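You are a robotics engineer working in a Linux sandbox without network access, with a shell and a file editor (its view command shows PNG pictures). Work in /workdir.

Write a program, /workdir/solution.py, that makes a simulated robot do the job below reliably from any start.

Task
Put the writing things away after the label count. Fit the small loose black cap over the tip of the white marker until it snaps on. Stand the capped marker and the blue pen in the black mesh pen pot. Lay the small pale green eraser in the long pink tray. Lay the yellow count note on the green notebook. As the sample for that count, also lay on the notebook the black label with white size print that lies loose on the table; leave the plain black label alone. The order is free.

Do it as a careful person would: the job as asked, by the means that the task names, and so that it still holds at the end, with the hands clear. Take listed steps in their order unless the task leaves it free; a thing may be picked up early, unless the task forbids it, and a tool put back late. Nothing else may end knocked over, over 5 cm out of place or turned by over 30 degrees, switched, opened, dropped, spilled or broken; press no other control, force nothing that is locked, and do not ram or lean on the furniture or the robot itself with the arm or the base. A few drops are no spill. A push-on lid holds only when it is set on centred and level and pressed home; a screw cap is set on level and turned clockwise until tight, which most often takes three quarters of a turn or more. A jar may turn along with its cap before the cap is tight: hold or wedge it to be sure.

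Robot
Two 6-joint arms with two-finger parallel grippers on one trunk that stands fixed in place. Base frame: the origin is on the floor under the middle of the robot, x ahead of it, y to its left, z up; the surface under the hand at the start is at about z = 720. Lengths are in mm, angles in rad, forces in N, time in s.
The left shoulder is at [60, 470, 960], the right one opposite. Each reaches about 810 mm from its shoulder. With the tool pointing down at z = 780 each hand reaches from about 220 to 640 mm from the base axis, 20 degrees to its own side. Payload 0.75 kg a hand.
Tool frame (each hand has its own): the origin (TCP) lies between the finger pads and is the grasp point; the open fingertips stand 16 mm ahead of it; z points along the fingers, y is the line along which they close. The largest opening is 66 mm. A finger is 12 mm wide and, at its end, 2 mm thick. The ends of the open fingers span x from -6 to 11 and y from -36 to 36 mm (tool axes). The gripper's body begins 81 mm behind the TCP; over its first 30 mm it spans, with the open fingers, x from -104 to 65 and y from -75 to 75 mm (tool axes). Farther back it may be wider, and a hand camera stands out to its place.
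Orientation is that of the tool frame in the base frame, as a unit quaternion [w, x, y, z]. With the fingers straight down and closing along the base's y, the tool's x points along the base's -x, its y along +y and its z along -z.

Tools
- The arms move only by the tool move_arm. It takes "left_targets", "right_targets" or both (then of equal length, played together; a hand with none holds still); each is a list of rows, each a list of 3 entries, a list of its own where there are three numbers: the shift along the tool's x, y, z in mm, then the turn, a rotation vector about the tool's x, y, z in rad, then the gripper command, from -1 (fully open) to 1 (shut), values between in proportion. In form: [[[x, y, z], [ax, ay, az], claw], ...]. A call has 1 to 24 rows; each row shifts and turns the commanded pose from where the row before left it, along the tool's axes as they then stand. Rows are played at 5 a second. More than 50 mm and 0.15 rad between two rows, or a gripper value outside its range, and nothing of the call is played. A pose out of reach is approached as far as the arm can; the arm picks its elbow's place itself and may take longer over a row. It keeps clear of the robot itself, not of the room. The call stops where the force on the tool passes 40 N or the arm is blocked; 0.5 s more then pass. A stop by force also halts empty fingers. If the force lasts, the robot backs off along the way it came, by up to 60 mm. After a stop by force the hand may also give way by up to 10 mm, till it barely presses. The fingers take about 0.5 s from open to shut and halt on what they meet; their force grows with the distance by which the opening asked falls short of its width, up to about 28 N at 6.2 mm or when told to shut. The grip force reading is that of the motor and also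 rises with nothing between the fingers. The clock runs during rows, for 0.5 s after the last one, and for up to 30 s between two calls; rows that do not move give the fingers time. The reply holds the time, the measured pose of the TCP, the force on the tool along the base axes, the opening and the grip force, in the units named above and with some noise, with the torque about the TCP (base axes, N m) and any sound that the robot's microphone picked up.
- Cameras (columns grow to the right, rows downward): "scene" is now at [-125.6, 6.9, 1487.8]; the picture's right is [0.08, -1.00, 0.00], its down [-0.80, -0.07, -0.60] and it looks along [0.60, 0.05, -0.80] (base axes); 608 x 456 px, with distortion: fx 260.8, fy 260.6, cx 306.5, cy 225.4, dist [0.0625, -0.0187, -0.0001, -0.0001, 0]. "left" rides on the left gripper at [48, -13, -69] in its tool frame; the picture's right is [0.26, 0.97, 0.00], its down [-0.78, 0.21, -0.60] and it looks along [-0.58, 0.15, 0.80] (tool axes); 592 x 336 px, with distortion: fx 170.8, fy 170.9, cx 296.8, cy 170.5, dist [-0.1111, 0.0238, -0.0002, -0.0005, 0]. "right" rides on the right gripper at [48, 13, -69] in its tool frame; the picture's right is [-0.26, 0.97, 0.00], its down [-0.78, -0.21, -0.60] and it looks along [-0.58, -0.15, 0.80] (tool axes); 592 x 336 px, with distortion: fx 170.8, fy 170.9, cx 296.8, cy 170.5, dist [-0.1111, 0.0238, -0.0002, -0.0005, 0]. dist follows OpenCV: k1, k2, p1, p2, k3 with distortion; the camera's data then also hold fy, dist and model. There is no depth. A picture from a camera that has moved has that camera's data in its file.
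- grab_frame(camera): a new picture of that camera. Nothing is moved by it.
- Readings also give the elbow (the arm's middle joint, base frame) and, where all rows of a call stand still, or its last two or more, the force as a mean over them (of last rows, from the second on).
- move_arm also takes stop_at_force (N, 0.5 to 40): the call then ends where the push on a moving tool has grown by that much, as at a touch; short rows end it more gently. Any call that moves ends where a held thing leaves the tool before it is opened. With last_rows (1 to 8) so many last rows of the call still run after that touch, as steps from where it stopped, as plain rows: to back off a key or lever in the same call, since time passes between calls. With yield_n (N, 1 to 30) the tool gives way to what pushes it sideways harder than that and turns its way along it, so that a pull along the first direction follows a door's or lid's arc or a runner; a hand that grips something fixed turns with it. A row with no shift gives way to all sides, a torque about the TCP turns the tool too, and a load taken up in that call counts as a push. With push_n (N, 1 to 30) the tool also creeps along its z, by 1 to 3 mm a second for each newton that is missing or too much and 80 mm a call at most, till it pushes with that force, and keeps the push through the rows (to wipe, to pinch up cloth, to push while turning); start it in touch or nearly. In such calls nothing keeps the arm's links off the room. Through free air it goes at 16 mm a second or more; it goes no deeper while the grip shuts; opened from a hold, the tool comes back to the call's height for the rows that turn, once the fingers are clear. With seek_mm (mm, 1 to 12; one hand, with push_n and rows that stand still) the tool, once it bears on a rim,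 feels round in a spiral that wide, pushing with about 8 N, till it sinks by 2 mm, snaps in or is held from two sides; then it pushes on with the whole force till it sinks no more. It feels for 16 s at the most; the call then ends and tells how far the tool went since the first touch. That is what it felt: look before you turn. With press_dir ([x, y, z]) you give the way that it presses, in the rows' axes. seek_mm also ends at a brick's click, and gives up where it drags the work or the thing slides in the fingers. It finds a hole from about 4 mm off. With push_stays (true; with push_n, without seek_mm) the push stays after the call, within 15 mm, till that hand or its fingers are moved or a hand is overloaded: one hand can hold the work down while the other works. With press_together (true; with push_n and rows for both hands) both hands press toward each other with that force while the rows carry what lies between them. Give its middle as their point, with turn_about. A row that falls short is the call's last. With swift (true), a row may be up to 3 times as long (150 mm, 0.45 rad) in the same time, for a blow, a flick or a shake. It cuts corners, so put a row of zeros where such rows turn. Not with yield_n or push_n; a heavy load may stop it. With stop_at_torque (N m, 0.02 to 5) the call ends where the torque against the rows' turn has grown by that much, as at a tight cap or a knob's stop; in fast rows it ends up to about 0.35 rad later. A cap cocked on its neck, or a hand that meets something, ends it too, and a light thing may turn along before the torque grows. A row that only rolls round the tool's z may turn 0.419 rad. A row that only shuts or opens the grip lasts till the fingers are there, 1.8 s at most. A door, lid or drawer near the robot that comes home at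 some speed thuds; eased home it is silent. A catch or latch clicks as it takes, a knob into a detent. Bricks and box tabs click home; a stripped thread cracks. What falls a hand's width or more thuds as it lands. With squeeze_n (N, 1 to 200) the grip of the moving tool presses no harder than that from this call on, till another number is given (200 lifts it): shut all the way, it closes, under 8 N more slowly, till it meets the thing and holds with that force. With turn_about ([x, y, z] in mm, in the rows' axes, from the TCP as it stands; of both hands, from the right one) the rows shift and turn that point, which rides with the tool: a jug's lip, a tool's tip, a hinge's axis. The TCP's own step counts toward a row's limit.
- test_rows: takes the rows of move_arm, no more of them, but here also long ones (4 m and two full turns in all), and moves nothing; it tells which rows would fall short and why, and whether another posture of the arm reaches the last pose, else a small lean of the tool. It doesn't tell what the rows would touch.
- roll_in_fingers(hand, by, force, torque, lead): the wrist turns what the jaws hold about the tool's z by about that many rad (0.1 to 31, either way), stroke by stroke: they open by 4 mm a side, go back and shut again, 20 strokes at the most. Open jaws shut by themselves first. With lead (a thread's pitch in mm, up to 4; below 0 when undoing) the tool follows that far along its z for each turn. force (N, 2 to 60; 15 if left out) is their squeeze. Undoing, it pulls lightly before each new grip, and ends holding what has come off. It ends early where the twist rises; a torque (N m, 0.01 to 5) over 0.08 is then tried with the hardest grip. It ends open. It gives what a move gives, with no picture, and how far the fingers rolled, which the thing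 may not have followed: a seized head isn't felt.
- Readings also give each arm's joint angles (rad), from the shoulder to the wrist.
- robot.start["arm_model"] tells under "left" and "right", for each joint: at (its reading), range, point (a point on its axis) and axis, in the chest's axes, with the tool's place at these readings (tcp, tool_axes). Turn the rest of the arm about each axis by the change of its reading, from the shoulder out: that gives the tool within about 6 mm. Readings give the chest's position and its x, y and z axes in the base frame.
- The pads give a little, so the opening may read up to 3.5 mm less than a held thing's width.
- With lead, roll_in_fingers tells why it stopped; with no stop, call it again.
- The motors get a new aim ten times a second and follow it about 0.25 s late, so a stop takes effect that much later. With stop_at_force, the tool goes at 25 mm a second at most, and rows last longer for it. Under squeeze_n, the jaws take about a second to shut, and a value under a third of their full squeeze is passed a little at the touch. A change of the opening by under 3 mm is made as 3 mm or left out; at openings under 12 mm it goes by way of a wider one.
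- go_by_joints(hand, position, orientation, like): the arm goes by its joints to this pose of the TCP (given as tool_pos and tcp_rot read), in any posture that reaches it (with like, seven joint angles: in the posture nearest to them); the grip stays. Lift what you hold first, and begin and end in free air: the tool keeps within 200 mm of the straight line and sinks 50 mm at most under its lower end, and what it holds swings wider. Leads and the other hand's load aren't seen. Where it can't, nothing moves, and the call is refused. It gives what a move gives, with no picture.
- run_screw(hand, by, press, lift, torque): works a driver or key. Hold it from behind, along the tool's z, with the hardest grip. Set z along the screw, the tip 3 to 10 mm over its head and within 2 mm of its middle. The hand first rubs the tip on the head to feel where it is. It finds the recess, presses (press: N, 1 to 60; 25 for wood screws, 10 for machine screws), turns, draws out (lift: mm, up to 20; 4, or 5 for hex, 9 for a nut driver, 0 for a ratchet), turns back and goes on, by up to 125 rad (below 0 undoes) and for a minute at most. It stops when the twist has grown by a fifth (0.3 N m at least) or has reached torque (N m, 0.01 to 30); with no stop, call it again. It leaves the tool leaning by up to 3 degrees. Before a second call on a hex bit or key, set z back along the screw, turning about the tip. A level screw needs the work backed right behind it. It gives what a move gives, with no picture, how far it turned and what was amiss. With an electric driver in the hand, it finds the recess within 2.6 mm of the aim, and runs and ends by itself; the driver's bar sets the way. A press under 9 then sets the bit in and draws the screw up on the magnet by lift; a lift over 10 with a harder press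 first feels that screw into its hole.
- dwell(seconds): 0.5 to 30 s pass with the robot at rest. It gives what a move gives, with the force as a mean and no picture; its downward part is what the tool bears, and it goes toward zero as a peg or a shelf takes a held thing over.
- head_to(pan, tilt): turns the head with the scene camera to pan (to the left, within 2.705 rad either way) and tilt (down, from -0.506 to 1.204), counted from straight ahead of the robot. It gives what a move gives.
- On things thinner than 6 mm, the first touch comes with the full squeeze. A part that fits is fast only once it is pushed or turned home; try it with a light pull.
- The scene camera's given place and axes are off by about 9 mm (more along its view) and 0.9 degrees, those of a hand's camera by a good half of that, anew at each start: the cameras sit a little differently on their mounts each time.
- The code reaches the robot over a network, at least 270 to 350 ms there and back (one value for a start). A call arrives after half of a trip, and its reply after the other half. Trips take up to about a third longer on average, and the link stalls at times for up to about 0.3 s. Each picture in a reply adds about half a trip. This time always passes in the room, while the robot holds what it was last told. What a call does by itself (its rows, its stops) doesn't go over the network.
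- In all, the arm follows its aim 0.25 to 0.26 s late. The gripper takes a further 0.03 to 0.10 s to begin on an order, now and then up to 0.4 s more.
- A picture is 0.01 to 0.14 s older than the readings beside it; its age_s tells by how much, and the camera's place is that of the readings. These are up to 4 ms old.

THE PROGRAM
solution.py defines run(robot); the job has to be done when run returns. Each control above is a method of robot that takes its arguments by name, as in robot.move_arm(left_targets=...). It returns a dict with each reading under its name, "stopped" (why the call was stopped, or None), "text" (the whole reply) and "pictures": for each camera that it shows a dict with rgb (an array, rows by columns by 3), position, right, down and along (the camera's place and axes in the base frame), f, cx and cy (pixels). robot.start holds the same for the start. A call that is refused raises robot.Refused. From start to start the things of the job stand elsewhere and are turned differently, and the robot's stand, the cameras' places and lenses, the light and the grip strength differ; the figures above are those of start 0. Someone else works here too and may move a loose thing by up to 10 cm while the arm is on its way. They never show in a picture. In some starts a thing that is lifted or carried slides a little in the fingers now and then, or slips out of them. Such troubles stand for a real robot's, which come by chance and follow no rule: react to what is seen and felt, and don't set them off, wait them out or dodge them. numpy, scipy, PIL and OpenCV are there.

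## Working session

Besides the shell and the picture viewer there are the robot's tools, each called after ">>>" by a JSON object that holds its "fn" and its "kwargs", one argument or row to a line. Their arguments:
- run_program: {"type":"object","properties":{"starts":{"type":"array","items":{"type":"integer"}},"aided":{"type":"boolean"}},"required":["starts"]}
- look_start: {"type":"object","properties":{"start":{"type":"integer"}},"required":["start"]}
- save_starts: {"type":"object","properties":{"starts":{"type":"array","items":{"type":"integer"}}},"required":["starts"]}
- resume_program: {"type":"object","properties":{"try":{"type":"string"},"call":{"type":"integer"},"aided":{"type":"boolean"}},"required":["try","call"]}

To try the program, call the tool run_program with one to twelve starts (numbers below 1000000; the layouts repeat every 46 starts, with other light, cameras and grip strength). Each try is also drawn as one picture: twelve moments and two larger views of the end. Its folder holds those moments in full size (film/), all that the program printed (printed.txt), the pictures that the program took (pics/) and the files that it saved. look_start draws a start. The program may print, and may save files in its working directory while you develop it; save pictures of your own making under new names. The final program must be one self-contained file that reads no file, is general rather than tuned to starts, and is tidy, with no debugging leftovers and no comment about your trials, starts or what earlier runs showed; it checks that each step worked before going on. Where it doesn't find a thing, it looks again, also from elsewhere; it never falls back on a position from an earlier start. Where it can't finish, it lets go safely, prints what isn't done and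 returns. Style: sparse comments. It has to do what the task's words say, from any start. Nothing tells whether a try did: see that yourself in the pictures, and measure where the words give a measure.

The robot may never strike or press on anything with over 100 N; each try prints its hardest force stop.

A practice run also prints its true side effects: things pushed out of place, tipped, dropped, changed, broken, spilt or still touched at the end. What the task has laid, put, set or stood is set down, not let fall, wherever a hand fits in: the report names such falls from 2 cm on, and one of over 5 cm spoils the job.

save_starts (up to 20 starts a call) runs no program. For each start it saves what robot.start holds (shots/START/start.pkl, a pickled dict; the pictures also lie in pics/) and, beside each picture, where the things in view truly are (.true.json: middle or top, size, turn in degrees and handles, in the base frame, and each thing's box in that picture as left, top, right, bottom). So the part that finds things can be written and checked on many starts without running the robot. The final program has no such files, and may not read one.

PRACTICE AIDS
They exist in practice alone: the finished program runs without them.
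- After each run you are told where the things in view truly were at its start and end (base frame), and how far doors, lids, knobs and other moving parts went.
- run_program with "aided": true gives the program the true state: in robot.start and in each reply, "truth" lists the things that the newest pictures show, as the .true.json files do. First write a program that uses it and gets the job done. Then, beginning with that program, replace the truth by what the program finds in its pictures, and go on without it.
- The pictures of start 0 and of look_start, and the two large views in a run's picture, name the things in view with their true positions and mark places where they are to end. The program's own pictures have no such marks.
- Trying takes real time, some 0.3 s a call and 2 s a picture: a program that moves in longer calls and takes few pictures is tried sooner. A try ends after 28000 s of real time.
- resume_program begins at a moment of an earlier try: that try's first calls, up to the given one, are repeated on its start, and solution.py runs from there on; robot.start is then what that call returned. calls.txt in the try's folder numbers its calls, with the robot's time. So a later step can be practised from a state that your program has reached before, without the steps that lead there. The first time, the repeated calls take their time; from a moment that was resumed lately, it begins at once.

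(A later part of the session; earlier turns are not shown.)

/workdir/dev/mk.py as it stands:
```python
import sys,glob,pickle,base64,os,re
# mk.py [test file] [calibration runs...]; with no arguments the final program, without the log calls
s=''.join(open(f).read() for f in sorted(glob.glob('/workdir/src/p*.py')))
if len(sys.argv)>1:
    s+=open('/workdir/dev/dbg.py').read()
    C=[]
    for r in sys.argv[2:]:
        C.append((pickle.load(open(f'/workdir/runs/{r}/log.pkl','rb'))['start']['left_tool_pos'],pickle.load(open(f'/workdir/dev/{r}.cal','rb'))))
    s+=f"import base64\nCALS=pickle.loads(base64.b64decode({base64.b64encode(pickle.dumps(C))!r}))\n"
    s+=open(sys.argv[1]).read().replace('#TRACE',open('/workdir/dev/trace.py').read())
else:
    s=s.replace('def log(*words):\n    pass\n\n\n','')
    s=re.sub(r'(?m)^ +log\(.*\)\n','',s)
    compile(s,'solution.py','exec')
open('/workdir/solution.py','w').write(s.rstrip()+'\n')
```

```bash
cd /workdir; python3 dev/mk.py; cp solution.py keep/final_040.py; rm -rf keep/src_040; cp -r src keep/src_040; diff keep/final_037.py solution.py; awk 'length>120' solution.py; grep -n "log(\|pickle\|open(\|truth" solution.py
```

```text
683a684
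> STICKS = ("marker", "capped marker", "pen")
1079,1081c1080,1089
<     def park(self, arm):
<         if norm(arm.pose()[0] - station(arm, PARK)[0]) > 30:
<             self.visit(arm, PARK)
---
>     def park(self, arm, clear_of=None):
>         """Get out of the way. A load waits low over the table, unless the other hand has work near there."""
>         wait = ((self.near + self.back) / 2, self.end - 110 if arm is self.left else 470, 870, 0, 0, 0)
>         low = arm.load and (clear_of is None or norm(level(station(arm, wait)[0] - clear_of)) > 300)
>         places = [wait, PARK] if low else [PARK]
>         if all(norm(arm.pose()[0] - station(arm, place)[0]) > 30 for place in places):
>             try:
>                 self.visit(arm, places[0])
>             except Blocked:
>                 self.visit(arm, PARK)
1310c1318
<         self.park(arm.partner)
---
>         self.park(arm.partner, self.things[kind].p)
1388c1396
<                 yield cost + 6 * np.arccos(-R[2, 2]), p, R
---
>                 yield cost + 6 * np.arccos(min(-R[2, 2], 1)), p, R
1418a1427,1430
>         self.let_go(arm, p, R)
> 
>     def let_go(self, arm, p, R):
>         kind, width = arm.load.kind, self.release_width(arm)
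1445c1457,1458
<             fit = best(slipped(load, np.linspace(-1.2, 1.2, 13), (0, -10, 10)))
---
>             swung = slipped(load, np.linspace(-1.6, 1.6, 17), (0, -10, 10, -20, 20))
>             fit = best([fit] + [guess for guess in swung if guess.bottom > -60])
1457,1460c1470,1478
<     def lay_down(self, arm, for_arm=None, tilts=(0,)):
<         """Set the load on a free part of the table, within easy reach of an arm."""
<         kind, for_arm = arm.load.kind, for_arm or arm
<         spots = self.spots()
---
>     def free_places(self, arm, R, for_arm):
>         """Places on the table for a load that is turned like this, within easy reach of an arm."""
>         spots, thing = self.spots(), arm.load.at(np.zeros(3), R)
>         gaps = self.gap(spots + np.linspace(-1, 1, 7)[:, None, None] * thing.high[0] * level(thing.axis)).min(0)
>         far = np.linalg.norm(spots - at_height(for_arm.shoulder, TABLE), axis=1)
>         costs = 8 * ramp(gaps, 50, 15) + 0.15 * np.maximum(far - 530, 0) + 5 * ramp(spots[:, 0], 300, 240)
>         costs += 0.005 * np.linalg.norm(spots - arm.pose()[0], axis=1)
>         height = (4 if thing.kind in SHEETS else 0.5) - thing.bottom
>         return [(costs[k], thing.at(spots[k] + height * Z)) for k in np.flatnonzero(gaps > 12)]
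1461a1480
>     def lay_down(self, arm, for_arm):
1463,1474c1482,1495
<             for turn, tilt in itertools.product(ROUND, tilts):
<                 thing = arm.load.at(np.zeros(3), rot(turn * Z) @ self.rested[kind] @ rot(-tilt * Y))
<                 ends = np.linspace(-1, 1, 7)[:, None, None] * thing.high[0] * level(thing.axis)
<                 gaps = self.gap(spots + ends).min(0)
<                 far = np.linalg.norm(spots - at_height(for_arm.shoulder, TABLE), axis=1)
<                 costs = 8 * ramp(gaps, 50, 15) + 0.15 * np.maximum(far - 530, 0) + 5 * ramp(spots[:, 0], 300, 240)
<                 costs += 0.005 * np.linalg.norm(spots - arm.pose()[0], axis=1) + 1 - np.cos(turn) + 40 * tilt
<                 height = (4 if kind in SHEETS else 0.5) - thing.bottom
<                 for k in np.flatnonzero(gaps > 12):
<                     yield costs[k], thing.at(spots[k] + height * Z)
< 
<         self.set_down(arm, targets)
---
>             for turn in ROUND:
>                 for cost, thing in self.free_places(arm, rot(turn * Z) @ self.rested[kind], for_arm):
>                     yield cost + 1 - np.cos(turn), thing
> 
>         kind = arm.load.kind
>         if kind in STICKS:
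>             with contextlib.suppress(Trouble):
>                 self.sight_load(arm, [self.look(arm)])
>         try:
>             self.set_down(arm, targets)
>         except Blocked:
>             if kind not in STICKS:
>                 raise
>             self.swing_down(arm, for_arm)
1478a1500,1523
>     def swing_down(self, arm, for_arm):
>         """Stand a stick that hangs from the fingers on its foot, and swing it flat about that."""
>         load = arm.load
>         foot = max(load.low[0], load.high[0], key=lambda end: load.along(end)[2])
>         angle = np.arctan2(*(load.along(foot) - pinch(load))[::2])
>         lean = np.copysign(min(0.45, np.pi / 2 - abs(angle)), angle)
>         stages = slipped(load, np.linspace(0, np.copysign(np.pi / 2, angle) - lean - angle, 10))
>         flat = stages[-1]
>         for yaw in sorted(ROUND, key=np.cos, reverse=True):
>             R = downward(yaw) @ rot(lean * Y)
>             arc = [R @ (flat.along(foot) - stage.along(foot)) for stage in stages]
>             places = self.free_places(arm, R @ flat.R, for_arm)
>             options = [(cost, thing.p + 2 * Z - R @ flat.p, R) for cost, thing in places]
>             with contextlib.suppress(Blocked):
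>                 p, R = self.choose(arm, options, self.release_width(arm), via=[arc[0] + 30 * Z], bare=True)
>                 self.travel(arm, p + arc[0] + 30 * Z, R)
>                 break
>         else:
>             raise Blocked(f"there is no place for the {load.kind}")
>         for shift, stage in zip(arc, stages):
>             self.check(arm, arm.line(p + shift, R, step=8, push=0 * Z))
>             arm.load = stage
>         self.let_go(arm, p, R)
> 
1577c1622
<             self.park(arm.partner)
---
>             self.park(arm.partner, sheet.p)
1687a1733,1734
>                 if abs(left.load.axis[2]) > 0.64:
>                     raise Trouble(f"the {left.load.kind} has swung in the fingers")
1848c1895
<                 self.lay_down(right)
---
>                 self.lay_down(right, right)
1919,1920c1966,1967
<     def recover(self, tilts=(0,)):
<         """Free both hands and bring them clear."""
---
>     def recover(self, keep=False):
>         """Free both hands and bring them clear. A stick that is ready for the pot may be kept."""
1933,1934c1980,1981
<                 if arm.load:
<                     self.lay_down(arm, tilts=tilts)
---
>                 if arm.load and not (keep and arm is self.right and arm.load.kind in STICKS and arm.load.upright):
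>                     self.lay_down(arm, arm)
1960c2007
<                 self.recover()
---
>                 self.recover(keep=tries[job] < 5)
1971c2018
<     tidy.recover(tilts=(0, 0.5, 0.8, 1.2))
---
>     tidy.recover()
152:        u, v = np.log(g / r), np.log(b / g)
559:    shade = np.log(rgb.astype(np.float32) + 15) * weight[..., None]
```

>>> {"fn": "run_program", "kwargs": {
  "starts": [5001,5006,5011,5016,5021,5026,5031,5036,5041,5046]
}}

```text
start 5001: the program ran to its end; ended at 2270 s after 914 calls; force stops 0; side effects: label held on the floor; picture: runs/040_start5001/film.png
truly, at the start (base frame, mm): marker pen middle [464.0, -1.0, 727.0], turned -90.0 degrees; pen pot top [410.0, -243.0, 724.0], turned 6.0 degrees; pen middle [456.0, 58.0, 725.0], turned 176.0 degrees; eraser middle [324.0, -223.0, 723.0], turned -176.0 degrees; pen tray top [504.0, -259.0, 724.0], turned 92.0 degrees; count note middle [500.0, 10.0, 720.0], its own corners [[471.0, 23.0, 721.0], [486.0, -18.0, 720.0], [529.0, -3.0, 721.0], [515.0, 38.0, 721.0]], 100% lying open; notebook middle [402.0, 228.0, 726.0], turned -120.0 degrees; lone size label middle [460.0, -100.0, 721.0], its own corners [[446.0, -98.0, 721.0], [451.0, -111.0, 721.0], [474.0, -102.0, 721.0], [469.0, -89.0, 721.0]], 100% lying open; pen pot middle [410.0, -243.0, 769.0], turned 6.0 degrees; marker cap middle [339.0, -130.0, 736.0], turned -90.0 degrees; long pink tray middle [504.0, -259.0, 725.0], turned 92.0 degrees; tape tag middle [583.0, -90.0, 721.0], turned -72.0 degrees; stray blank label middle [652.0, -58.0, 721.0], its own corners [[640.0, -65.0, 721.0], [652.0, -72.0, 721.0], [664.0, -50.0, 721.0], [651.0, -44.0, 721.0]], 100% lying open; xxxl size label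 middle [592.0, 132.0, 728.0], its own corners [[598.0, 144.0, 730.0], [586.0, 143.0, 725.0], [585.0, 120.0, 726.0], [598.0, 120.0, 733.0]], 100% lying open; xxxl size label middle [605.0, 186.0, 730.0], its own corners [[609.0, 172.0, 731.0], [618.0, 182.0, 733.0], [602.0, 199.0, 728.0], [592.0, 189.0, 728.0]], 100% lying open; xxxl size label middle [619.0, 107.0, 730.0], its own corners [[630.0, 116.0, 730.0], [632.0, 103.0, 730.0], [609.0, 98.0, 729.0], [606.0, 112.0, 731.0]], 100% lying open
truly, at the end (base frame, mm): marker pen middle [433.0, -240.0, 788.0], turned -18.0 degrees; pen pot top [411.0, -242.0, 724.0], turned 6.0 degrees; pen middle [391.0, -258.0, 794.0], turned 45.0 degrees; eraser middle [498.0, -122.0, 727.0], turned -89.0 degrees; pen tray top [504.0, -259.0, 724.0], turned 92.0 degrees; count note middle [399.0, 225.0, 733.0], its own corners [[369.0, 236.0, 734.0], [388.0, 196.0, 734.0], [430.0, 215.0, 733.0], [411.0, 255.0, 733.0]], 100% lying open; notebook middle [402.0, 228.0, 726.0], turned -120.0 degrees; marker cap middle [447.0, -241.0, 843.0], turned 63.0 degrees; pen pot middle [411.0, -242.0, 769.0], turned 6.0 degrees; count slip middle [450.0, -650.0, 720.0], its own corners [[438.0, -642.0, 721.0], [444.0, -663.0, 721.0], [461.0, -659.0, 721.0], [456.0, -637.0, 721.0]], 100% lying open; long pink tray middle [504.0, -259.0, 725.0], turned 92.0 degrees; filled mailing bag middle [620.0, -463.0, 765.0]
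label: the label isn't seen where it was put
label: the label wasn't found
label: the label isn't where it was
label: the label isn't where it was
label: the label isn't where it was
label: the label isn't where it was
label: the label isn't where it was
label: the label isn't where it was
label: the label isn't where it was
label: the label isn't where it was
Not done: label

start 5006: the program ran to its end; ended at 1666 s after 648 calls; force stops 1, the hardest at 40 N; side effects: none; picture: runs/040_start5006/film.png
truly, at the start (base frame, mm): marker pen middle [414.0, 49.0, 727.0], turned -90.0 degrees; pen pot top [320.0, -294.0, 724.0], turned 4.0 degrees; pen middle [308.0, 98.0, 725.0], turned 5.0 degrees; eraser middle [238.0, -343.0, 723.0], turned -27.0 degrees; pen tray top [475.0, -235.0, 724.0], turned -90.0 degrees; count note middle [450.0, 60.0, 720.0], its own corners [[421.0, 73.0, 721.0], [436.0, 32.0, 720.0], [479.0, 47.0, 721.0], [465.0, 88.0, 721.0]], 100% lying open; notebook middle [328.0, 332.0, 726.0], turned -160.0 degrees; lone size label middle [410.0, -50.0, 721.0], its own corners [[396.0, -48.0, 721.0], [401.0, -61.0, 721.0], [424.0, -52.0, 721.0], [419.0, -39.0, 721.0]], 100% lying open; pen pot middle [320.0, -294.0, 769.0], turned 4.0 degrees; long pink tray middle [475.0, -235.0, 725.0], turned -90.0 degrees; marker cap middle [289.0, -80.0, 736.0], turned -90.0 degrees; xxxl size label middle [542.0, 182.0, 728.0], its own corners [[548.0, 194.0, 730.0], [536.0, 193.0, 725.0], [535.0, 170.0, 726.0], [548.0, 170.0, 733.0]], 100% lying open; xxxl size label middle [548.0, 174.0, 729.0], its own corners [[544.0, 187.0, 727.0], [557.0, 185.0, 731.0], [553.0, 161.0, 731.0], [540.0, 163.0, 728.0]], 100% lying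 open; xxxl size label middle [550.0, 214.0, 729.0], its own corners [[559.0, 224.0, 730.0], [545.0, 227.0, 729.0], [541.0, 203.0, 728.0], [554.0, 201.0, 730.0]], 100% lying open; xxxl size label middle [555.0, 236.0, 730.0], its own corners [[559.0, 222.0, 731.0], [568.0, 232.0, 733.0], [552.0, 249.0, 728.0], [542.0, 239.0, 728.0]], 100% lying open; xxxl size label middle [569.0, 157.0, 730.0], its own corners [[580.0, 166.0, 730.0], [582.0, 153.0, 730.0], [559.0, 148.0, 729.0], [556.0, 162.0, 731.0]], 100% lying open
truly, at the end (base frame, mm): marker pen middle [352.0, -293.0, 788.0], turned 170.0 degrees; pen pot top [328.0, -294.0, 724.0], turned 5.0 degrees; pen middle [310.0, -296.0, 790.0], turned -12.0 degrees; pen tray top [476.0, -235.0, 724.0], turned -90.0 degrees; count note middle [331.0, 311.0, 734.0], its own corners [[320.0, 282.0, 733.0], [300.0, 321.0, 734.0], [341.0, 341.0, 734.0], [361.0, 302.0, 733.0]], 100% lying open; notebook middle [328.0, 332.0, 726.0], turned -160.0 degrees; lone size label middle [320.0, 330.0, 734.0], its own corners [[307.0, 332.0, 734.0], [312.0, 319.0, 734.0], [334.0, 328.0, 734.0], [329.0, 341.0, 734.0]], 100% lying open; marker cap middle [362.0, -291.0, 844.0], turned -104.0 degrees; pen pot middle [328.0, -294.0, 769.0], turned 5.0 degrees; count slip middle [400.0, -600.0, 720.0], its own corners [[388.0, -592.0, 721.0], [394.0, -613.0, 721.0], [411.0, -609.0, 721.0], [406.0, -587.0, 721.0]], 100% lying open; filled mailing bag middle [570.0, -413.0, 765.0]; long pink tray middle [476.0, -235.0, 725.0], turned -90.0 degrees
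label: the label wasn't found
label: the label wasn't found
label: there is no way to slide the label
label: there is no way to slide the label
label: there is no way to slide the label
label: there is no way to slide the label
Not done: label

start 5011: the program ran to its end; ended at 1134 s after 469 calls; force stops 0; side effects: none; picture: runs/040_start5011/film.png
truly, at the start (base frame, mm): marker pen middle [464.0, -51.0, 727.0], turned -90.0 degrees; pen pot top [433.0, -398.0, 724.0], turned -155.0 degrees; pen middle [302.0, -79.0, 725.0], turned -63.0 degrees; eraser middle [251.0, -265.0, 723.0], turned -177.0 degrees; pen tray top [526.0, -335.0, 724.0], turned -90.0 degrees; count note middle [500.0, -40.0, 720.0], its own corners [[471.0, -27.0, 721.0], [486.0, -68.0, 720.0], [529.0, -53.0, 721.0], [515.0, -12.0, 721.0]], 100% lying open; notebook middle [370.0, 182.0, 726.0], turned 106.0 degrees; lone size label middle [460.0, -150.0, 721.0], its own corners [[446.0, -148.0, 721.0], [451.0, -161.0, 721.0], [474.0, -152.0, 721.0], [469.0, -139.0, 721.0]], 100% lying open; pen pot middle [433.0, -398.0, 769.0], turned -155.0 degrees; long pink tray middle [526.0, -335.0, 725.0], turned -90.0 degrees; marker cap middle [339.0, -180.0, 736.0], turned -90.0 degrees; tape tag middle [583.0, -140.0, 721.0], turned -72.0 degrees; filled mailing bag middle [620.0, -513.0, 765.0]; xxxl size label middle [592.0, 82.0, 728.0], its own corners [[598.0, 94.0, 730.0], [586.0, 94.0, 725.0], [585.0, 70.0, 726.0], [598.0, 70.0, 733.0]], 100% lying open; stray blank label middle [652.0, -108.0, 721.0], its own corners [[640.0, -115.0, 721.0], [652.0, -122.0, 721.0], [664.0, -100.0, 721.0], [651.0, -94.0, 721.0]], 100% lying open; xxxl size label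 middle [598.0, 74.0, 729.0], its own corners [[594.0, 87.0, 727.0], [607.0, 85.0, 731.0], [603.0, 61.0, 731.0], [590.0, 63.0, 728.0]], 100% lying open
truly, at the end (base frame, mm): marker pen middle [443.0, -378.0, 788.0], turned -135.0 degrees; pen pot top [433.0, -398.0, 724.0], turned -155.0 degrees; pen middle [410.0, -396.0, 792.0], turned -10.0 degrees; eraser middle [527.0, -256.0, 727.0], turned -90.0 degrees; pen tray top [526.0, -335.0, 724.0], turned -90.0 degrees; count note middle [435.0, 170.0, 734.0], its own corners [[406.0, 183.0, 735.0], [420.0, 142.0, 735.0], [464.0, 156.0, 733.0], [450.0, 198.0, 733.0]], 100% lying open; notebook middle [370.0, 182.0, 726.0], turned 106.0 degrees; lone size label middle [369.0, 185.0, 734.0], its own corners [[355.0, 187.0, 734.0], [361.0, 174.0, 734.0], [383.0, 183.0, 734.0], [377.0, 196.0, 734.0]], 100% lying open; marker cap middle [449.0, -368.0, 843.0], turned -55.0 degrees; pen pot middle [433.0, -398.0, 769.0], turned -155.0 degrees; long pink tray middle [526.0, -335.0, 725.0], turned -90.0 degrees; filled mailing bag middle [620.0, -513.0, 765.0]
Everything is put away.

start 5016: the program ran to its end; ended at 1061 s after 439 calls; force stops 0; side effects: none; picture: runs/040_start5016/film.png
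truly, at the start (base frame, mm): marker pen middle [414.0, 49.0, 727.0], turned -90.0 degrees; pen pot top [373.0, -214.0, 724.0], turned -23.0 degrees; pen middle [250.0, 70.0, 725.0], turned -122.0 degrees; eraser middle [325.0, -122.0, 723.0], turned -68.0 degrees; pen tray top [475.0, -235.0, 724.0], turned -90.0 degrees; count note middle [450.0, 60.0, 720.0], its own corners [[421.0, 73.0, 721.0], [436.0, 32.0, 720.0], [479.0, 47.0, 721.0], [465.0, 88.0, 721.0]], 100% lying open; notebook middle [376.0, 254.0, 726.0], turned 81.0 degrees; lone size label middle [410.0, -50.0, 721.0], its own corners [[396.0, -48.0, 721.0], [401.0, -61.0, 721.0], [424.0, -52.0, 721.0], [419.0, -39.0, 721.0]], 100% lying open; pen pot middle [373.0, -214.0, 769.0], turned -23.0 degrees; xxxl size label middle [550.0, 214.0, 729.0], its own corners [[559.0, 224.0, 730.0], [545.0, 227.0, 729.0], [541.0, 203.0, 728.0], [554.0, 201.0, 730.0]], 100% lying open; xxxl size label middle [542.0, 182.0, 728.0], its own corners [[548.0, 194.0, 730.0], [536.0, 193.0, 725.0], [535.0, 170.0, 726.0], [548.0, 170.0, 733.0]], 100% lying open; xxxl size label middle [555.0, 236.0, 730.0], its own corners [[559.0, 222.0, 731.0], [568.0, 232.0, 733.0], [552.0, 249.0, 728.0], [542.0, 239.0, 728.0]], 100% lying open; xxxl size label middle [547.0, 243.0, 727.0], its own corners [[553.0, 256.0, 725.0], [539.0, 254.0, 725.0], [542.0, 230.0, 727.0], [556.0, 232.0, 728.0]], 100% lying open; xxxl size label middle [561.0, 207.0, 732.0], its own corners [[548.0, 205.0, 733.0], [557.0, 194.0, 734.0], [575.0, 210.0, 730.0], [565.0, 221.0, 731.0]], 100% lying open; xxxl size label middle [548.0, 174.0, 729.0], its own corners [[544.0, 187.0, 727.0], [557.0, 185.0, 731.0], [553.0, 161.0, 731.0], [540.0, 163.0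, 728.0]], 100% lying open; xxxl size label middle [567.0, 194.0, 729.0], its own corners [[574.0, 183.0, 728.0], [580.0, 195.0, 728.0], [559.0, 205.0, 730.0], [553.0, 193.0, 731.0]], 100% lying open
truly, at the end (base frame, mm): marker pen middle [395.0, -214.0, 788.0], turned 161.0 degrees; pen pot top [373.0, -214.0, 724.0], turned -23.0 degrees; pen middle [349.0, -218.0, 793.0], turned 9.0 degrees; pen tray top [475.0, -235.0, 724.0], turned -90.0 degrees; count note middle [313.0, 249.0, 734.0], its own corners [[285.0, 263.0, 735.0], [298.0, 221.0, 735.0], [341.0, 234.0, 733.0], [329.0, 276.0, 734.0]], 100% lying open; notebook middle [376.0, 254.0, 726.0], turned 81.0 degrees; lone size label middle [380.0, 258.0, 734.0], its own corners [[366.0, 260.0, 734.0], [372.0, 247.0, 734.0], [394.0, 256.0, 734.0], [389.0, 269.0, 734.0]], 100% lying open; count slip middle [400.0, -600.0, 720.0], its own corners [[388.0, -592.0, 721.0], [394.0, -613.0, 721.0], [411.0, -609.0, 721.0], [406.0, -587.0, 721.0]], 100% lying open; marker cap middle [407.0, -214.0, 844.0], turned -65.0 degrees; pen pot middle [373.0, -214.0, 769.0], turned -23.0 degrees; filled mailing bag middle [570.0, -413.0, 765.0]; long pink tray middle [475.0, -235.0, 725.0], turned -90.0 degrees
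Everything is put away.

start 5021: the program ran to its end; ended at 1176 s after 521 calls; force stops 0; side effects: none; picture: runs/040_start5021/film.png
truly, at the start (base frame, mm): marker pen middle [464.0, -51.0, 727.0], turned -90.0 degrees; pen pot top [395.0, -335.0, 724.0], turned 12.0 degrees; pen middle [398.0, -81.0, 725.0], turned 178.0 degrees; eraser middle [278.0, -220.0, 723.0], turned -113.0 degrees; pen tray top [525.0, -335.0, 724.0], turned -90.0 degrees; count note middle [500.0, -40.0, 720.0], its own corners [[471.0, -27.0, 721.0], [486.0, -68.0, 720.0], [529.0, -53.0, 721.0], [515.0, -12.0, 721.0]], 100% lying open; notebook middle [389.0, 266.0, 726.0], turned 53.0 degrees; lone size label middle [460.0, -150.0, 721.0], its own corners [[446.0, -148.0, 721.0], [451.0, -161.0, 721.0], [474.0, -152.0, 721.0], [469.0, -139.0, 721.0]], 100% lying open; pen pot middle [395.0, -335.0, 769.0], turned 12.0 degrees; long pink tray middle [525.0, -335.0, 725.0], turned -90.0 degrees; marker cap middle [339.0, -180.0, 736.0], turned -90.0 degrees; tape tag middle [583.0, -140.0, 721.0], turned -72.0 degrees; filled mailing bag middle [620.0, -513.0, 765.0]; xxxl size label middle [592.0, 82.0, 728.0], its own corners [[598.0, 94.0, 730.0], [586.0, 93.0, 725.0], [585.0, 70.0, 726.0], [598.0, 70.0, 733.0]], 100% lying open; xxxl size label middle [598.0, 74.0, 729.0], its own corners [[594.0, 87.0, 727.0], [607.0, 85.0, 731.0], [603.0, 61.0, 731.0], [590.0, 63.0, 728.0]], 100% lying open; xxxl size label middle [600.0, 114.0, 729.0], its own corners [[609.0, 124.0, 730.0], [595.0, 127.0, 729.0], [591.0, 103.0, 728.0], [604.0, 101.0, 730.0]], 100% lying open
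truly, at the end (base frame, mm): marker pen middle [379.0, -322.0, 788.0], turned 136.0 degrees; pen pot top [396.0, -335.0, 724.0], turned 12.0 degrees; pen middle [421.0, -336.0, 793.0], turned 164.0 degrees; pen tray top [525.0, -335.0, 724.0], turned -90.0 degrees; count note middle [427.0, 219.0, 735.0], its own corners [[400.0, 235.0, 733.0], [411.0, 192.0, 733.0], [455.0, 203.0, 734.0], [444.0, 246.0, 733.0]], 100% lying open; notebook middle [389.0, 266.0, 726.0], turned 53.0 degrees; lone size label middle [390.0, 272.0, 734.0], its own corners [[376.0, 275.0, 734.0], [381.0, 261.0, 734.0], [403.0, 269.0, 734.0], [399.0, 283.0, 734.0]], 100% lying open; marker cap middle [366.0, -314.0, 843.0], turned -145.0 degrees; pen pot middle [396.0, -335.0, 769.0], turned 12.0 degrees; long pink tray middle [525.0, -335.0, 725.0], turned -90.0 degrees; filled mailing bag middle [620.0, -513.0, 765.0]
Everything is put away.

start 5026: the program ran to its end; ended at 1092 s after 472 calls; force stops 0; side effects: none; picture: runs/040_start5026/film.png
truly, at the start (base frame, mm): marker pen middle [414.0, -1.0, 727.0], turned -90.0 degrees; pen pot top [378.0, -244.0, 724.0], turned 84.0 degrees; pen middle [233.0, 65.0, 725.0], turned -154.0 degrees; eraser middle [358.0, -163.0, 723.0], turned 76.0 degrees; pen tray top [475.0, -285.0, 724.0], turned -90.0 degrees; count note middle [450.0, 10.0, 720.0], its own corners [[421.0, 23.0, 721.0], [436.0, -18.0, 720.0], [479.0, -3.0, 721.0], [465.0, 38.0, 721.0]], 100% lying open; notebook middle [317.0, 298.0, 726.0], turned 156.0 degrees; lone size label middle [410.0, -100.0, 721.0], its own corners [[396.0, -98.0, 721.0], [401.0, -111.0, 721.0], [424.0, -102.0, 721.0], [419.0, -89.0, 721.0]],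 100% lying open; pen pot middle [378.0, -244.0, 769.0], turned 84.0 degrees; long pink tray middle [475.0, -285.0, 725.0], turned -90.0 degrees; xxxl size label middle [542.0, 132.0, 728.0], its own corners [[548.0, 144.0, 730.0], [536.0, 143.0, 725.0], [535.0, 120.0, 726.0], [548.0, 120.0, 733.0]], 100% lying open; xxxl size label middle [548.0, 124.0, 729.0], its own corners [[544.0, 137.0, 727.0], [557.0, 135.0, 731.0], [553.0, 111.0, 731.0], [540.0, 113.0, 728.0]], 100% lying open; xxxl size label middle [550.0, 164.0, 729.0], its own corners [[559.0, 174.0, 730.0], [545.0, 177.0, 729.0], [541.0, 153.0, 728.0], [554.0, 151.0, 730.0]], 100% lying open; xxxl size label middle [557.0, 158.0, 731.0], its own corners [[549.0, 147.0, 732.0], [543.0, 159.0, 732.0], [565.0, 169.0, 730.0], [571.0, 156.0, 730.0]], 100% lying open; marker cap middle [289.0, -130.0, 736.0], turned -90.0 degrees; xxxl size label middle [561.0, 157.0, 732.0], its own corners [[548.0, 155.0, 733.0], [557.0, 144.0, 734.0], [575.0, 160.0, 730.0], [565.0, 171.0, 731.0]], 100% lying open
truly, at the end (base frame, mm): marker pen middle [370.0, -223.0, 788.0], turned 106.0 degrees; pen pot top [378.0, -244.0, 724.0], turned 84.0 degrees; pen middle [400.0, -232.0, 792.0], turned -154.0 degrees; pen tray top [475.0, -285.0, 724.0], turned -90.0 degrees; count note middle [370.0, 341.0, 734.0], its own corners [[341.0, 353.0, 735.0], [356.0, 312.0, 735.0], [399.0, 328.0, 733.0], [384.0, 369.0, 733.0]], 100% lying open; notebook middle [317.0, 298.0, 726.0], turned 156.0 degrees; lone size label middle [313.0, 296.0, 734.0], its own corners [[299.0, 299.0, 734.0], [304.0, 286.0, 734.0], [326.0, 294.0, 734.0], [321.0, 307.0, 734.0]], 100% lying open; marker cap middle [362.0, -212.0, 843.0], turned -125.0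 degrees; pen pot middle [378.0, -244.0, 769.0], turned 84.0 degrees; count slip middle [400.0, -650.0, 720.0], its own corners [[388.0, -642.0, 721.0], [394.0, -663.0, 721.0], [411.0, -659.0, 721.0], [406.0, -637.0, 721.0]], 100% lying open; long pink tray middle [475.0, -285.0, 725.0], turned -90.0 degrees; filled mailing bag middle [570.0, -463.0, 765.0]
Everything is put away.

start 5031: the program ran to its end; ended at 1410 s after 566 calls; force stops 0; side effects: none; picture: runs/040_start5031/film.png
truly, at the start (base frame, mm): marker pen middle [414.0, -1.0, 727.0], turned -90.0 degrees; pen pot top [357.0, -272.0, 724.0], turned 90.0 degrees; pen middle [311.0, -38.0, 725.0], turned 97.0 degrees; eraser middle [283.0, -349.0, 723.0], turned 176.0 degrees; pen tray top [476.0, -285.0, 724.0], turned -90.0 degrees; count note middle [450.0, 10.0, 720.0], its own corners [[421.0, 23.0, 721.0], [436.0, -18.0, 720.0], [479.0, -3.0, 721.0], [465.0, 38.0, 721.0]], 100% lying open; notebook middle [293.0, 309.0, 726.0], turned -65.0 degrees; lone size label middle [410.0, -100.0, 721.0], its own corners [[396.0, -98.0, 721.0], [401.0, -111.0, 721.0], [424.0, -102.0, 721.0], [419.0, -89.0, 721.0]], 100% lying open; pen pot middle [357.0, -272.0, 769.0], turned 90.0 degrees; xxxl size label middle [542.0, 132.0, 728.0], its own corners [[548.0, 144.0, 730.0], [536.0, 144.0, 725.0], [535.0, 120.0, 726.0], [548.0, 120.0, 733.0]], 100% lying open; long pink tray middle [476.0, -285.0, 725.0], turned -90.0 degrees; xxxl size label middle [555.0, 186.0, 730.0], its own corners [[559.0, 172.0, 731.0], [568.0, 182.0, 733.0], [552.0, 199.0, 728.0], [542.0, 189.0, 728.0]], 100% lying open; xxxl size label middle [569.0, 107.0, 730.0], its own corners [[580.0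, 117.0, 730.0], [582.0, 103.0, 730.0], [559.0, 98.0, 729.0], [556.0, 112.0, 731.0]], 100% lying open; marker cap middle [289.0, -130.0, 736.0], turned -90.0 degrees; xxxl size label middle [575.0, 171.0, 729.0], its own corners [[578.0, 184.0, 730.0], [565.0, 180.0, 731.0], [572.0, 157.0, 728.0], [585.0, 162.0, 727.0]], 100% lying open; square number 8 tub middle [599.0, 157.0, 756.0], turned -90.0 degrees
truly, at the end (base frame, mm): marker pen middle [380.0, -271.0, 788.0], turned 164.0 degrees; pen pot top [357.0, -272.0, 724.0], turned 90.0 degrees; pen middle [333.0, -272.0, 793.0], turned 3.0 degrees; pen tray top [476.0, -285.0, 724.0], turned -90.0 degrees; count note middle [294.0, 305.0, 734.0], its own corners [[264.0, 317.0, 735.0], [280.0, 276.0, 735.0], [323.0, 293.0, 733.0], [307.0, 334.0, 733.0]], 100% lying open; notebook middle [293.0, 309.0, 726.0], turned -65.0 degrees; lone size label middle [361.0, 304.0, 734.0], its own corners [[350.0, 313.0, 734.0], [348.0, 300.0, 734.0], [371.0, 295.0, 734.0], [374.0, 308.0, 734.0]], 100% lying open; marker cap middle [392.0, -271.0, 843.0], turned -110.0 degrees; pen pot middle [357.0, -272.0, 769.0], turned 90.0 degrees; count slip middle [400.0, -650.0, 720.0], its own corners [[389.0, -642.0, 721.0], [394.0, -663.0, 721.0], [411.0, -658.0, 721.0], [406.0, -637.0, 721.0]], 100% lying open; long pink tray middle [476.0, -285.0, 725.0], turned -90.0 degrees; filled mailing bag middle [570.0, -463.0, 765.0]
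eraser: the eraser isn't where it was
eraser: the eraser isn't where it was
label: there is no way to slide the label
Everything is put away.

start 5036: the program ran to its end; ended at 1156 s after 501 calls; force stops 0; side effects: none; picture: runs/040_start5036/film.png
truly, at the start (base frame, mm): marker pen middle [464.0, -51.0, 727.0], turned -90.0 degrees; pen pot top [425.0, -241.0, 724.0], turned 44.0 degrees; pen middle [321.0, -102.0, 725.0], turned -32.0 degrees; eraser middle [260.0, -298.0, 723.0], turned -175.0 degrees; pen tray top [525.0, -335.0, 724.0], turned -90.0 degrees; count note middle [500.0, -40.0, 720.0], its own corners [[471.0, -27.0, 721.0], [486.0, -68.0, 720.0], [529.0, -53.0, 721.0], [515.0, -12.0, 721.0]], 100% lying open; notebook middle [419.0, 203.0, 726.0], turned 37.0 degrees; lone size label middle [460.0, -150.0, 721.0], its own corners [[446.0, -148.0, 721.0], [451.0, -161.0, 721.0], [474.0, -152.0, 721.0], [469.0, -139.0, 721.0]], 100% lying open; pen pot middle [425.0, -241.0, 769.0], turned 44.0 degrees; long pink tray middle [525.0, -335.0, 725.0], turned -90.0 degrees; marker cap middle [339.0, -180.0, 736.0], turned -90.0 degrees; tape tag middle [583.0, -140.0, 721.0], turned -72.0 degrees; filled mailing bag middle [620.0, -513.0, 765.0]; number 7 tub middle [728.0, -184.0, 742.0], turned -101.0 degrees; sack of cloth offcuts middle [721.0, -474.0, 770.0], turned -90.0 degrees; clear plastic bag middle [754.0, -52.0, 752.0]
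truly, at the end (base frame, mm): marker pen middle [445.0, -247.0, 788.0], turned 134.0 degrees; pen pot top [425.0, -238.0, 724.0], turned 44.0 degrees; pen middle [430.0, -213.0, 793.0], turned -80.0 degrees; pen tray top [525.0, -335.0, 724.0], turned -90.0 degrees; count note middle [456.0, 160.0, 733.0], its own corners [[428.0, 175.0, 734.0], [441.0, 133.0, 734.0], [485.0, 146.0, 733.0], [472.0, 188.0, 733.0]], 100% lying open; notebook middle [419.0, 203.0, 726.0], turned 37.0 degrees; lone size label middle [420.0, 206.0, 734.0], its own corners [[406.0, 209.0, 734.0], [411.0, 196.0, 734.0], [433.0, 204.0, 734.0], [429.0, 217.0, 734.0]], 100% lying open; marker cap middle [456.0, -251.0, 844.0], turned -109.0 degrees; pen pot middle [425.0, -238.0, 769.0], turned 44.0 degrees; long pink tray middle [525.0, -335.0, 725.0], turned -90.0 degrees; filled mailing bag middle [620.0, -513.0, 765.0]
Everything is put away.

start 5041: the program ran to its end; ended at 1129 s after 481 calls; force stops 0; side effects: none; picture: runs/040_start5041/film.png
truly, at the start (base frame, mm): marker pen middle [464.0, -51.0, 727.0], turned -90.0 degrees; pen pot top [423.0, -324.0, 724.0], turned 24.0 degrees; pen middle [300.0, -37.0, 725.0], turned 32.0 degrees; eraser middle [277.0, -413.0, 723.0], turned -79.0 degrees; pen tray top [525.0, -335.0, 724.0], turned -90.0 degrees; count note middle [500.0, -40.0, 720.0], its own corners [[471.0, -27.0, 721.0], [486.0, -68.0, 720.0], [529.0, -53.0, 721.0], [515.0, -12.0, 721.0]], 100% lying open; notebook middle [426.0, 265.0, 726.0], turned 146.0 degrees; lone size label middle [460.0, -150.0, 721.0], its own corners [[446.0, -148.0, 721.0], [451.0, -161.0, 721.0], [474.0, -152.0, 721.0], [469.0, -139.0, 721.0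]], 100% lying open; pen pot middle [423.0, -324.0, 769.0], turned 24.0 degrees; marker cap middle [339.0, -180.0, 736.0], turned -90.0 degrees; long pink tray middle [525.0, -335.0, 725.0], turned -90.0 degrees; tape tag middle [583.0, -140.0, 721.0], turned -72.0 degrees; xxxl size label middle [592.0, 82.0, 728.0], its own corners [[598.0, 94.0, 730.0], [586.0, 93.0, 725.0], [585.0, 70.0, 726.0], [598.0, 70.0, 733.0]], 100% lying open; xxxl size label middle [605.0, 136.0, 730.0], its own corners [[609.0, 122.0, 731.0], [618.0, 132.0, 733.0], [602.0, 149.0, 728.0], [592.0, 139.0, 728.0]], 100% lying open; filled mailing bag middle [620.0, -513.0, 765.0]; square number 8 tub middle [650.0, 106.0, 756.0], turned -90.0 degrees
truly, at the end (base frame, mm): marker pen middle [446.0, -325.0, 788.0], turned 165.0 degrees; pen pot top [423.0, -324.0, 724.0], turned 24.0 degrees; pen middle [398.0, -323.0, 794.0], turned 2.0 degrees; count note middle [421.0, 200.0, 736.0], its own corners [[393.0, 214.0, 733.0], [407.0, 172.0, 733.0], [449.0, 186.0, 733.0], [435.0, 228.0, 733.0]], 100% lying open; notebook middle [426.0, 265.0, 726.0], turned 146.0 degrees; lone size label middle [423.0, 265.0, 734.0], its own corners [[409.0, 267.0, 734.0], [414.0, 254.0, 734.0], [436.0, 263.0, 734.0], [431.0, 276.0, 734.0]], 100% lying open; marker cap middle [457.0, -325.0, 844.0], turned -58.0 degrees; pen pot middle [423.0, -324.0, 769.0], turned 24.0 degrees; long pink tray middle [525.0, -335.0, 725.0], turned -90.0 degrees; filled mailing bag middle [620.0, -513.0, 765.0]
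Everything is put away.

start 5046: the program ran to its end; ended at 1094 s after 455 calls; force stops 0; side effects: none; picture: runs/040_start5046/film.png
truly, at the start (base frame, mm): marker pen middle [464.0, -51.0, 727.0], turned -90.0 degrees; pen pot top [420.0, -295.0, 724.0], turned -35.0 degrees; pen middle [312.0, 28.0, 725.0], turned -15.0 degrees; eraser middle [285.0, -395.0, 723.0], turned 2.0 degrees; pen tray top [525.0, -335.0, 724.0], turned -90.0 degrees; count note middle [500.0, -40.0, 720.0], its own corners [[471.0, -27.0, 721.0], [486.0, -68.0, 720.0], [529.0, -53.0, 721.0], [515.0, -12.0, 721.0]], 100% lying open; notebook middle [369.0, 197.0, 726.0], turned -132.0 degrees; lone size label middle [460.0, -150.0, 721.0], its own corners [[446.0, -148.0, 721.0], [451.0, -161.0, 721.0], [474.0, -152.0, 721.0], [469.0, -139.0, 721.0]], 100% lying open; pen pot middle [420.0, -295.0, 769.0], turned -35.0 degrees; long pink tray middle [525.0, -335.0, 725.0], turned -90.0 degrees; marker cap middle [339.0, -180.0, 736.0], turned -90.0 degrees; xxxl size label middle [592.0, 82.0, 728.0], its own corners [[598.0, 94.0, 730.0], [586.0, 93.0, 725.0], [585.0, 70.0, 726.0], [598.0, 70.0, 733.0]], 100% lying open; tape tag middle [583.0, -140.0, 721.0], turned -72.0 degrees; xxxl size label middle [605.0, 136.0, 730.0], its own corners [[609.0, 122.0, 731.0], [618.0, 132.0, 733.0], [602.0, 149.0, 728.0], [592.0, 139.0, 728.0]], 100% lying open; square number 8 tub middle [650.0, 106.0, 756.0], turned -90.0 degrees; xxxl size label middle [635.0, 136.0, 731.0], its own corners [[621.0, 137.0, 731.0], [629.0, 149.0, 732.0], [649.0, 135.0, 731.0], [641.0, 124.0, 730.0]], 100% lying open
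truly, at the end (base frame, mm): marker pen middle [406.0, -307.0, 788.0], turned -103.0 degrees; pen pot top [424.0, -295.0, 724.0], turned -34.0 degrees; pen middle [450.0, -297.0, 794.0], turned -175.0 degrees; count note middle [398.0, 142.0, 734.0], its own corners [[369.0, 156.0, 733.0], [384.0, 114.0, 733.0], [427.0, 129.0, 733.0], [412.0, 171.0, 733.0]], 100% lying open; notebook middle [369.0, 197.0, 726.0], turned -132.0 degrees; lone size label middle [364.0, 195.0, 734.0], its own corners [[351.0, 198.0, 734.0], [356.0, 185.0, 734.0], [378.0, 193.0, 734.0], [373.0, 206.0, 734.0]], 100% lying open; marker cap middle [393.0, -315.0, 842.0], turned -44.0 degrees; pen pot middle [424.0, -295.0, 769.0], turned -34.0 degrees; count slip middle [450.0, -700.0, 720.0], its own corners [[438.0, -692.0, 721.0], [444.0, -713.0, 721.0], [461.0, -709.0, 721.0], [456.0, -687.0, 721.0]], 100% lying open; long pink tray middle [525.0, -335.0, 725.0], turned -90.0 degrees; filled mailing bag middle [620.0, -513.0, 765.0]
Everything is put away.
```

```bash
cd /workdir; cat /tmp/m43.py; for s in 5001 5006; do ls runs/040_start$s; ls runs/040_start$s/pics | tr '\n' ' ' | cut -c1-1500; echo; done; sed -n 84,160p runs/040_start5001/calls.txt | cut -c1-110
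```

```text
import sys,glob,cv2,numpy as np,json,os
run=sys.argv[1]; a,b=int(sys.argv[2]),int(sys.argv[3])
fs=[f for f in sorted(glob.glob(f'/workdir/runs/{run}/pics/*.png')) if a<=int(os.path.basename(f)[:3])<=b]
ims=[]
for f in fs:
    im=cv2.resize(cv2.imread(f),(444,252)); j=json.load(open(f[:-3]+'json'))
    cv2.putText(im,os.path.basename(f)[:-4]+' '+str(np.round(j['position']).astype(int)),(3,14),0,.5,(0,255,255),1); ims.append(im)
ims+=[np.zeros_like(ims[0])]*(-len(ims)%3)
cv2.imwrite('/workdir/dev/v/a.png',np.vstack([np.hstack(ims[i:i+3]) for i in range(0,len(ims),3)]))
print(len(fs))
calls.txt
film
film.png
pics
printed.txt
solution.py
000_left.json 000_left.png 000_right.json 000_right.png 000_scene.json 000_scene.png 007_scene.json 007_scene.png 009_left.json 009_left.png 012_left.json 012_left.png 014_left.json 014_left.png 018_left.json 018_left.png 021_left.json 021_left.png 023_left.json 023_left.png 026_left.json 026_left.png 031_right.json 031_right.png 033_right.json 033_right.png 036_right.json 036_right.png 040_right.json 040_right.png 043_right.json 043_right.png 045_right.json 045_right.png 048_right.json 048_right.png 053_right.json 053_right.png 070_right.json 070_right.png 079_right.json 079_right.png 082_scene.json 082_scene.png 084_left.json 084_left.png 086_left.json 086_left.png 089_left.json 089_left.png 092_left.json 092_left.png 095_left.json 095_left.png 097_left.json 097_left.png 099_left.json 099_left.png 103_right.json 103_right.png 105_right.json 105_right.png 108_right.json 108_right.png 111_right.json 111_right.png 114_right.json 114_right.png 116_right.json 116_right.png 118_right.json 118_right.png 124_right.json 124_right.png 135_right.json 135_right.png 141_left.json 141_left.png 153_left.json 153_left.png 158_left.json 158_left.png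 173_left.json 173_left.png 175_left.json 175_left.png 182_left.json 182_left.png 187_scene.json 187_scene.png 189_left.json 189_left.png 191_left.json 191_left.png 193_left.json 193_left.png 197_left.json 197_left.png 199_left.json 199_left.png 201_left.json 201_left.png 203_left.json 203_left.png 207_right.json 207_right.png 209_right.json 209_

calls.txt
film
film.png
pics
printed.txt
solution.py
000_left.json 000_left.png 000_right.json 000_right.png 000_scene.json 000_scene.png 007_scene.json 007_scene.png 009_left.json 009_left.png 012_left.json 012_left.png 014_left.json 014_left.png 018_left.json 018_left.png 021_left.json 021_left.png 023_left.json 023_left.png 026_left.json 026_left.png 031_right.json 031_right.png 033_right.json 033_right.png 036_right.json 036_right.png 040_right.json 040_right.png 043_right.json 043_right.png 045_right.json 045_right.png 048_right.json 048_right.png 053_right.json 053_right.png 068_right.json 068_right.png 075_right.json 075_right.png 080_scene.json 080_scene.png 082_left.json 082_left.png 084_left.json 084_left.png 087_left.json 087_left.png 090_left.json 090_left.png 093_left.json 093_left.png 095_left.json 095_left.png 097_left.json 097_left.png 101_right.json 101_right.png 103_right.json 103_right.png 106_right.json 106_right.png 109_right.json 109_right.png 112_right.json 112_right.png 114_right.json 114_right.png 116_right.json 116_right.png 122_right.json 122_right.png 135_right.json 135_right.png 141_left.json 141_left.png 156_left.json 156_left.png 158_left.json 158_left.png 166_left.json 166_left.png 168_scene.json 168_scene.png 170_left.json 170_left.png 172_left.json 172_left.png 174_left.json 174_left.png 178_left.json 178_left.png 180_left.json 180_left.png 182_left.json 182_left.png 184_left.json 184_left.png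 188_right.json 188_right.png 190_right.json 190_right.png 192_right.json 192_right.png 196_right.json 

84 215.9 s grab_frame
85 220.0 s move_arm
86 220.4 s grab_frame
87 226.2 s move_arm
88 228.8 s move_arm
89 229.1 s grab_frame
90 232.8 s move_arm
91 233.1 s grab_frame
92 237.6 s move_arm
93 238.0 s grab_frame
94 242.1 s move_arm
95 242.4 s grab_frame
96 247.7 s move_arm
97 271.9 s move_arm
98 274.1 s move_arm
99 274.5 s grab_frame
100 276.4 s move_arm
101 278.0 s move_arm
102 279.2 s move_arm
103 280.5 s move_arm
104 282.2 s move_arm
105 287.1 s move_arm
106 288.9 s move_arm
107 290.5 s move_arm
108 292.1 s move_arm
109 292.4 s grab_frame
110 298.5 s move_arm
111 300.7 s move_arm
112 306.5 s move_arm
113 308.5 s move_arm
114 308.9 s grab_frame
115 310.8 s move_arm
116 312.1 s move_arm
117 313.4 s move_arm
118 315.0 s move_arm
119 316.3 s move_arm
120 318.0 s move_arm
121 319.9 s move_arm
122 322.1 s move_arm
123 323.8 s move_arm
124 325.9 s move_arm
125 326.4 s grab_frame
126 328.6 s move_arm
127 330.9 s move_arm
128 332.5 s move_arm
129 334.6 s move_arm
130 334.9 s grab_frame
131 336.8 s move_arm
132 338.0 s move_arm
133 339.3 s move_arm
134 340.6 s move_arm
135 342.2 s move_arm
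136 343.6 s move_arm
137 344.8 s move_arm
138 346.1 s move_arm
139 347.4 s move_arm
140 349.1 s move_arm
141 351.0 s move_arm
142 352.6 s move_arm
143 354.7 s move_arm
144 355.1 s grab_frame
145 359.2 s move_arm
146 359.6 s grab_frame
147 361.2 s move_arm
148 362.9 s move_arm
149 365.2 s move_arm
150 366.9 s move_arm
151 368.7 s move_arm
152 369.1 s grab_frame
153 371.0 s move_arm
154 372.5 s move_arm
155 378.2 s move_arm
156 379.3 s move_arm
157 379.7 s grab_frame
158 383.7 s move_arm
159 384.1 s grab_frame
160 387.8 s move_arm
```

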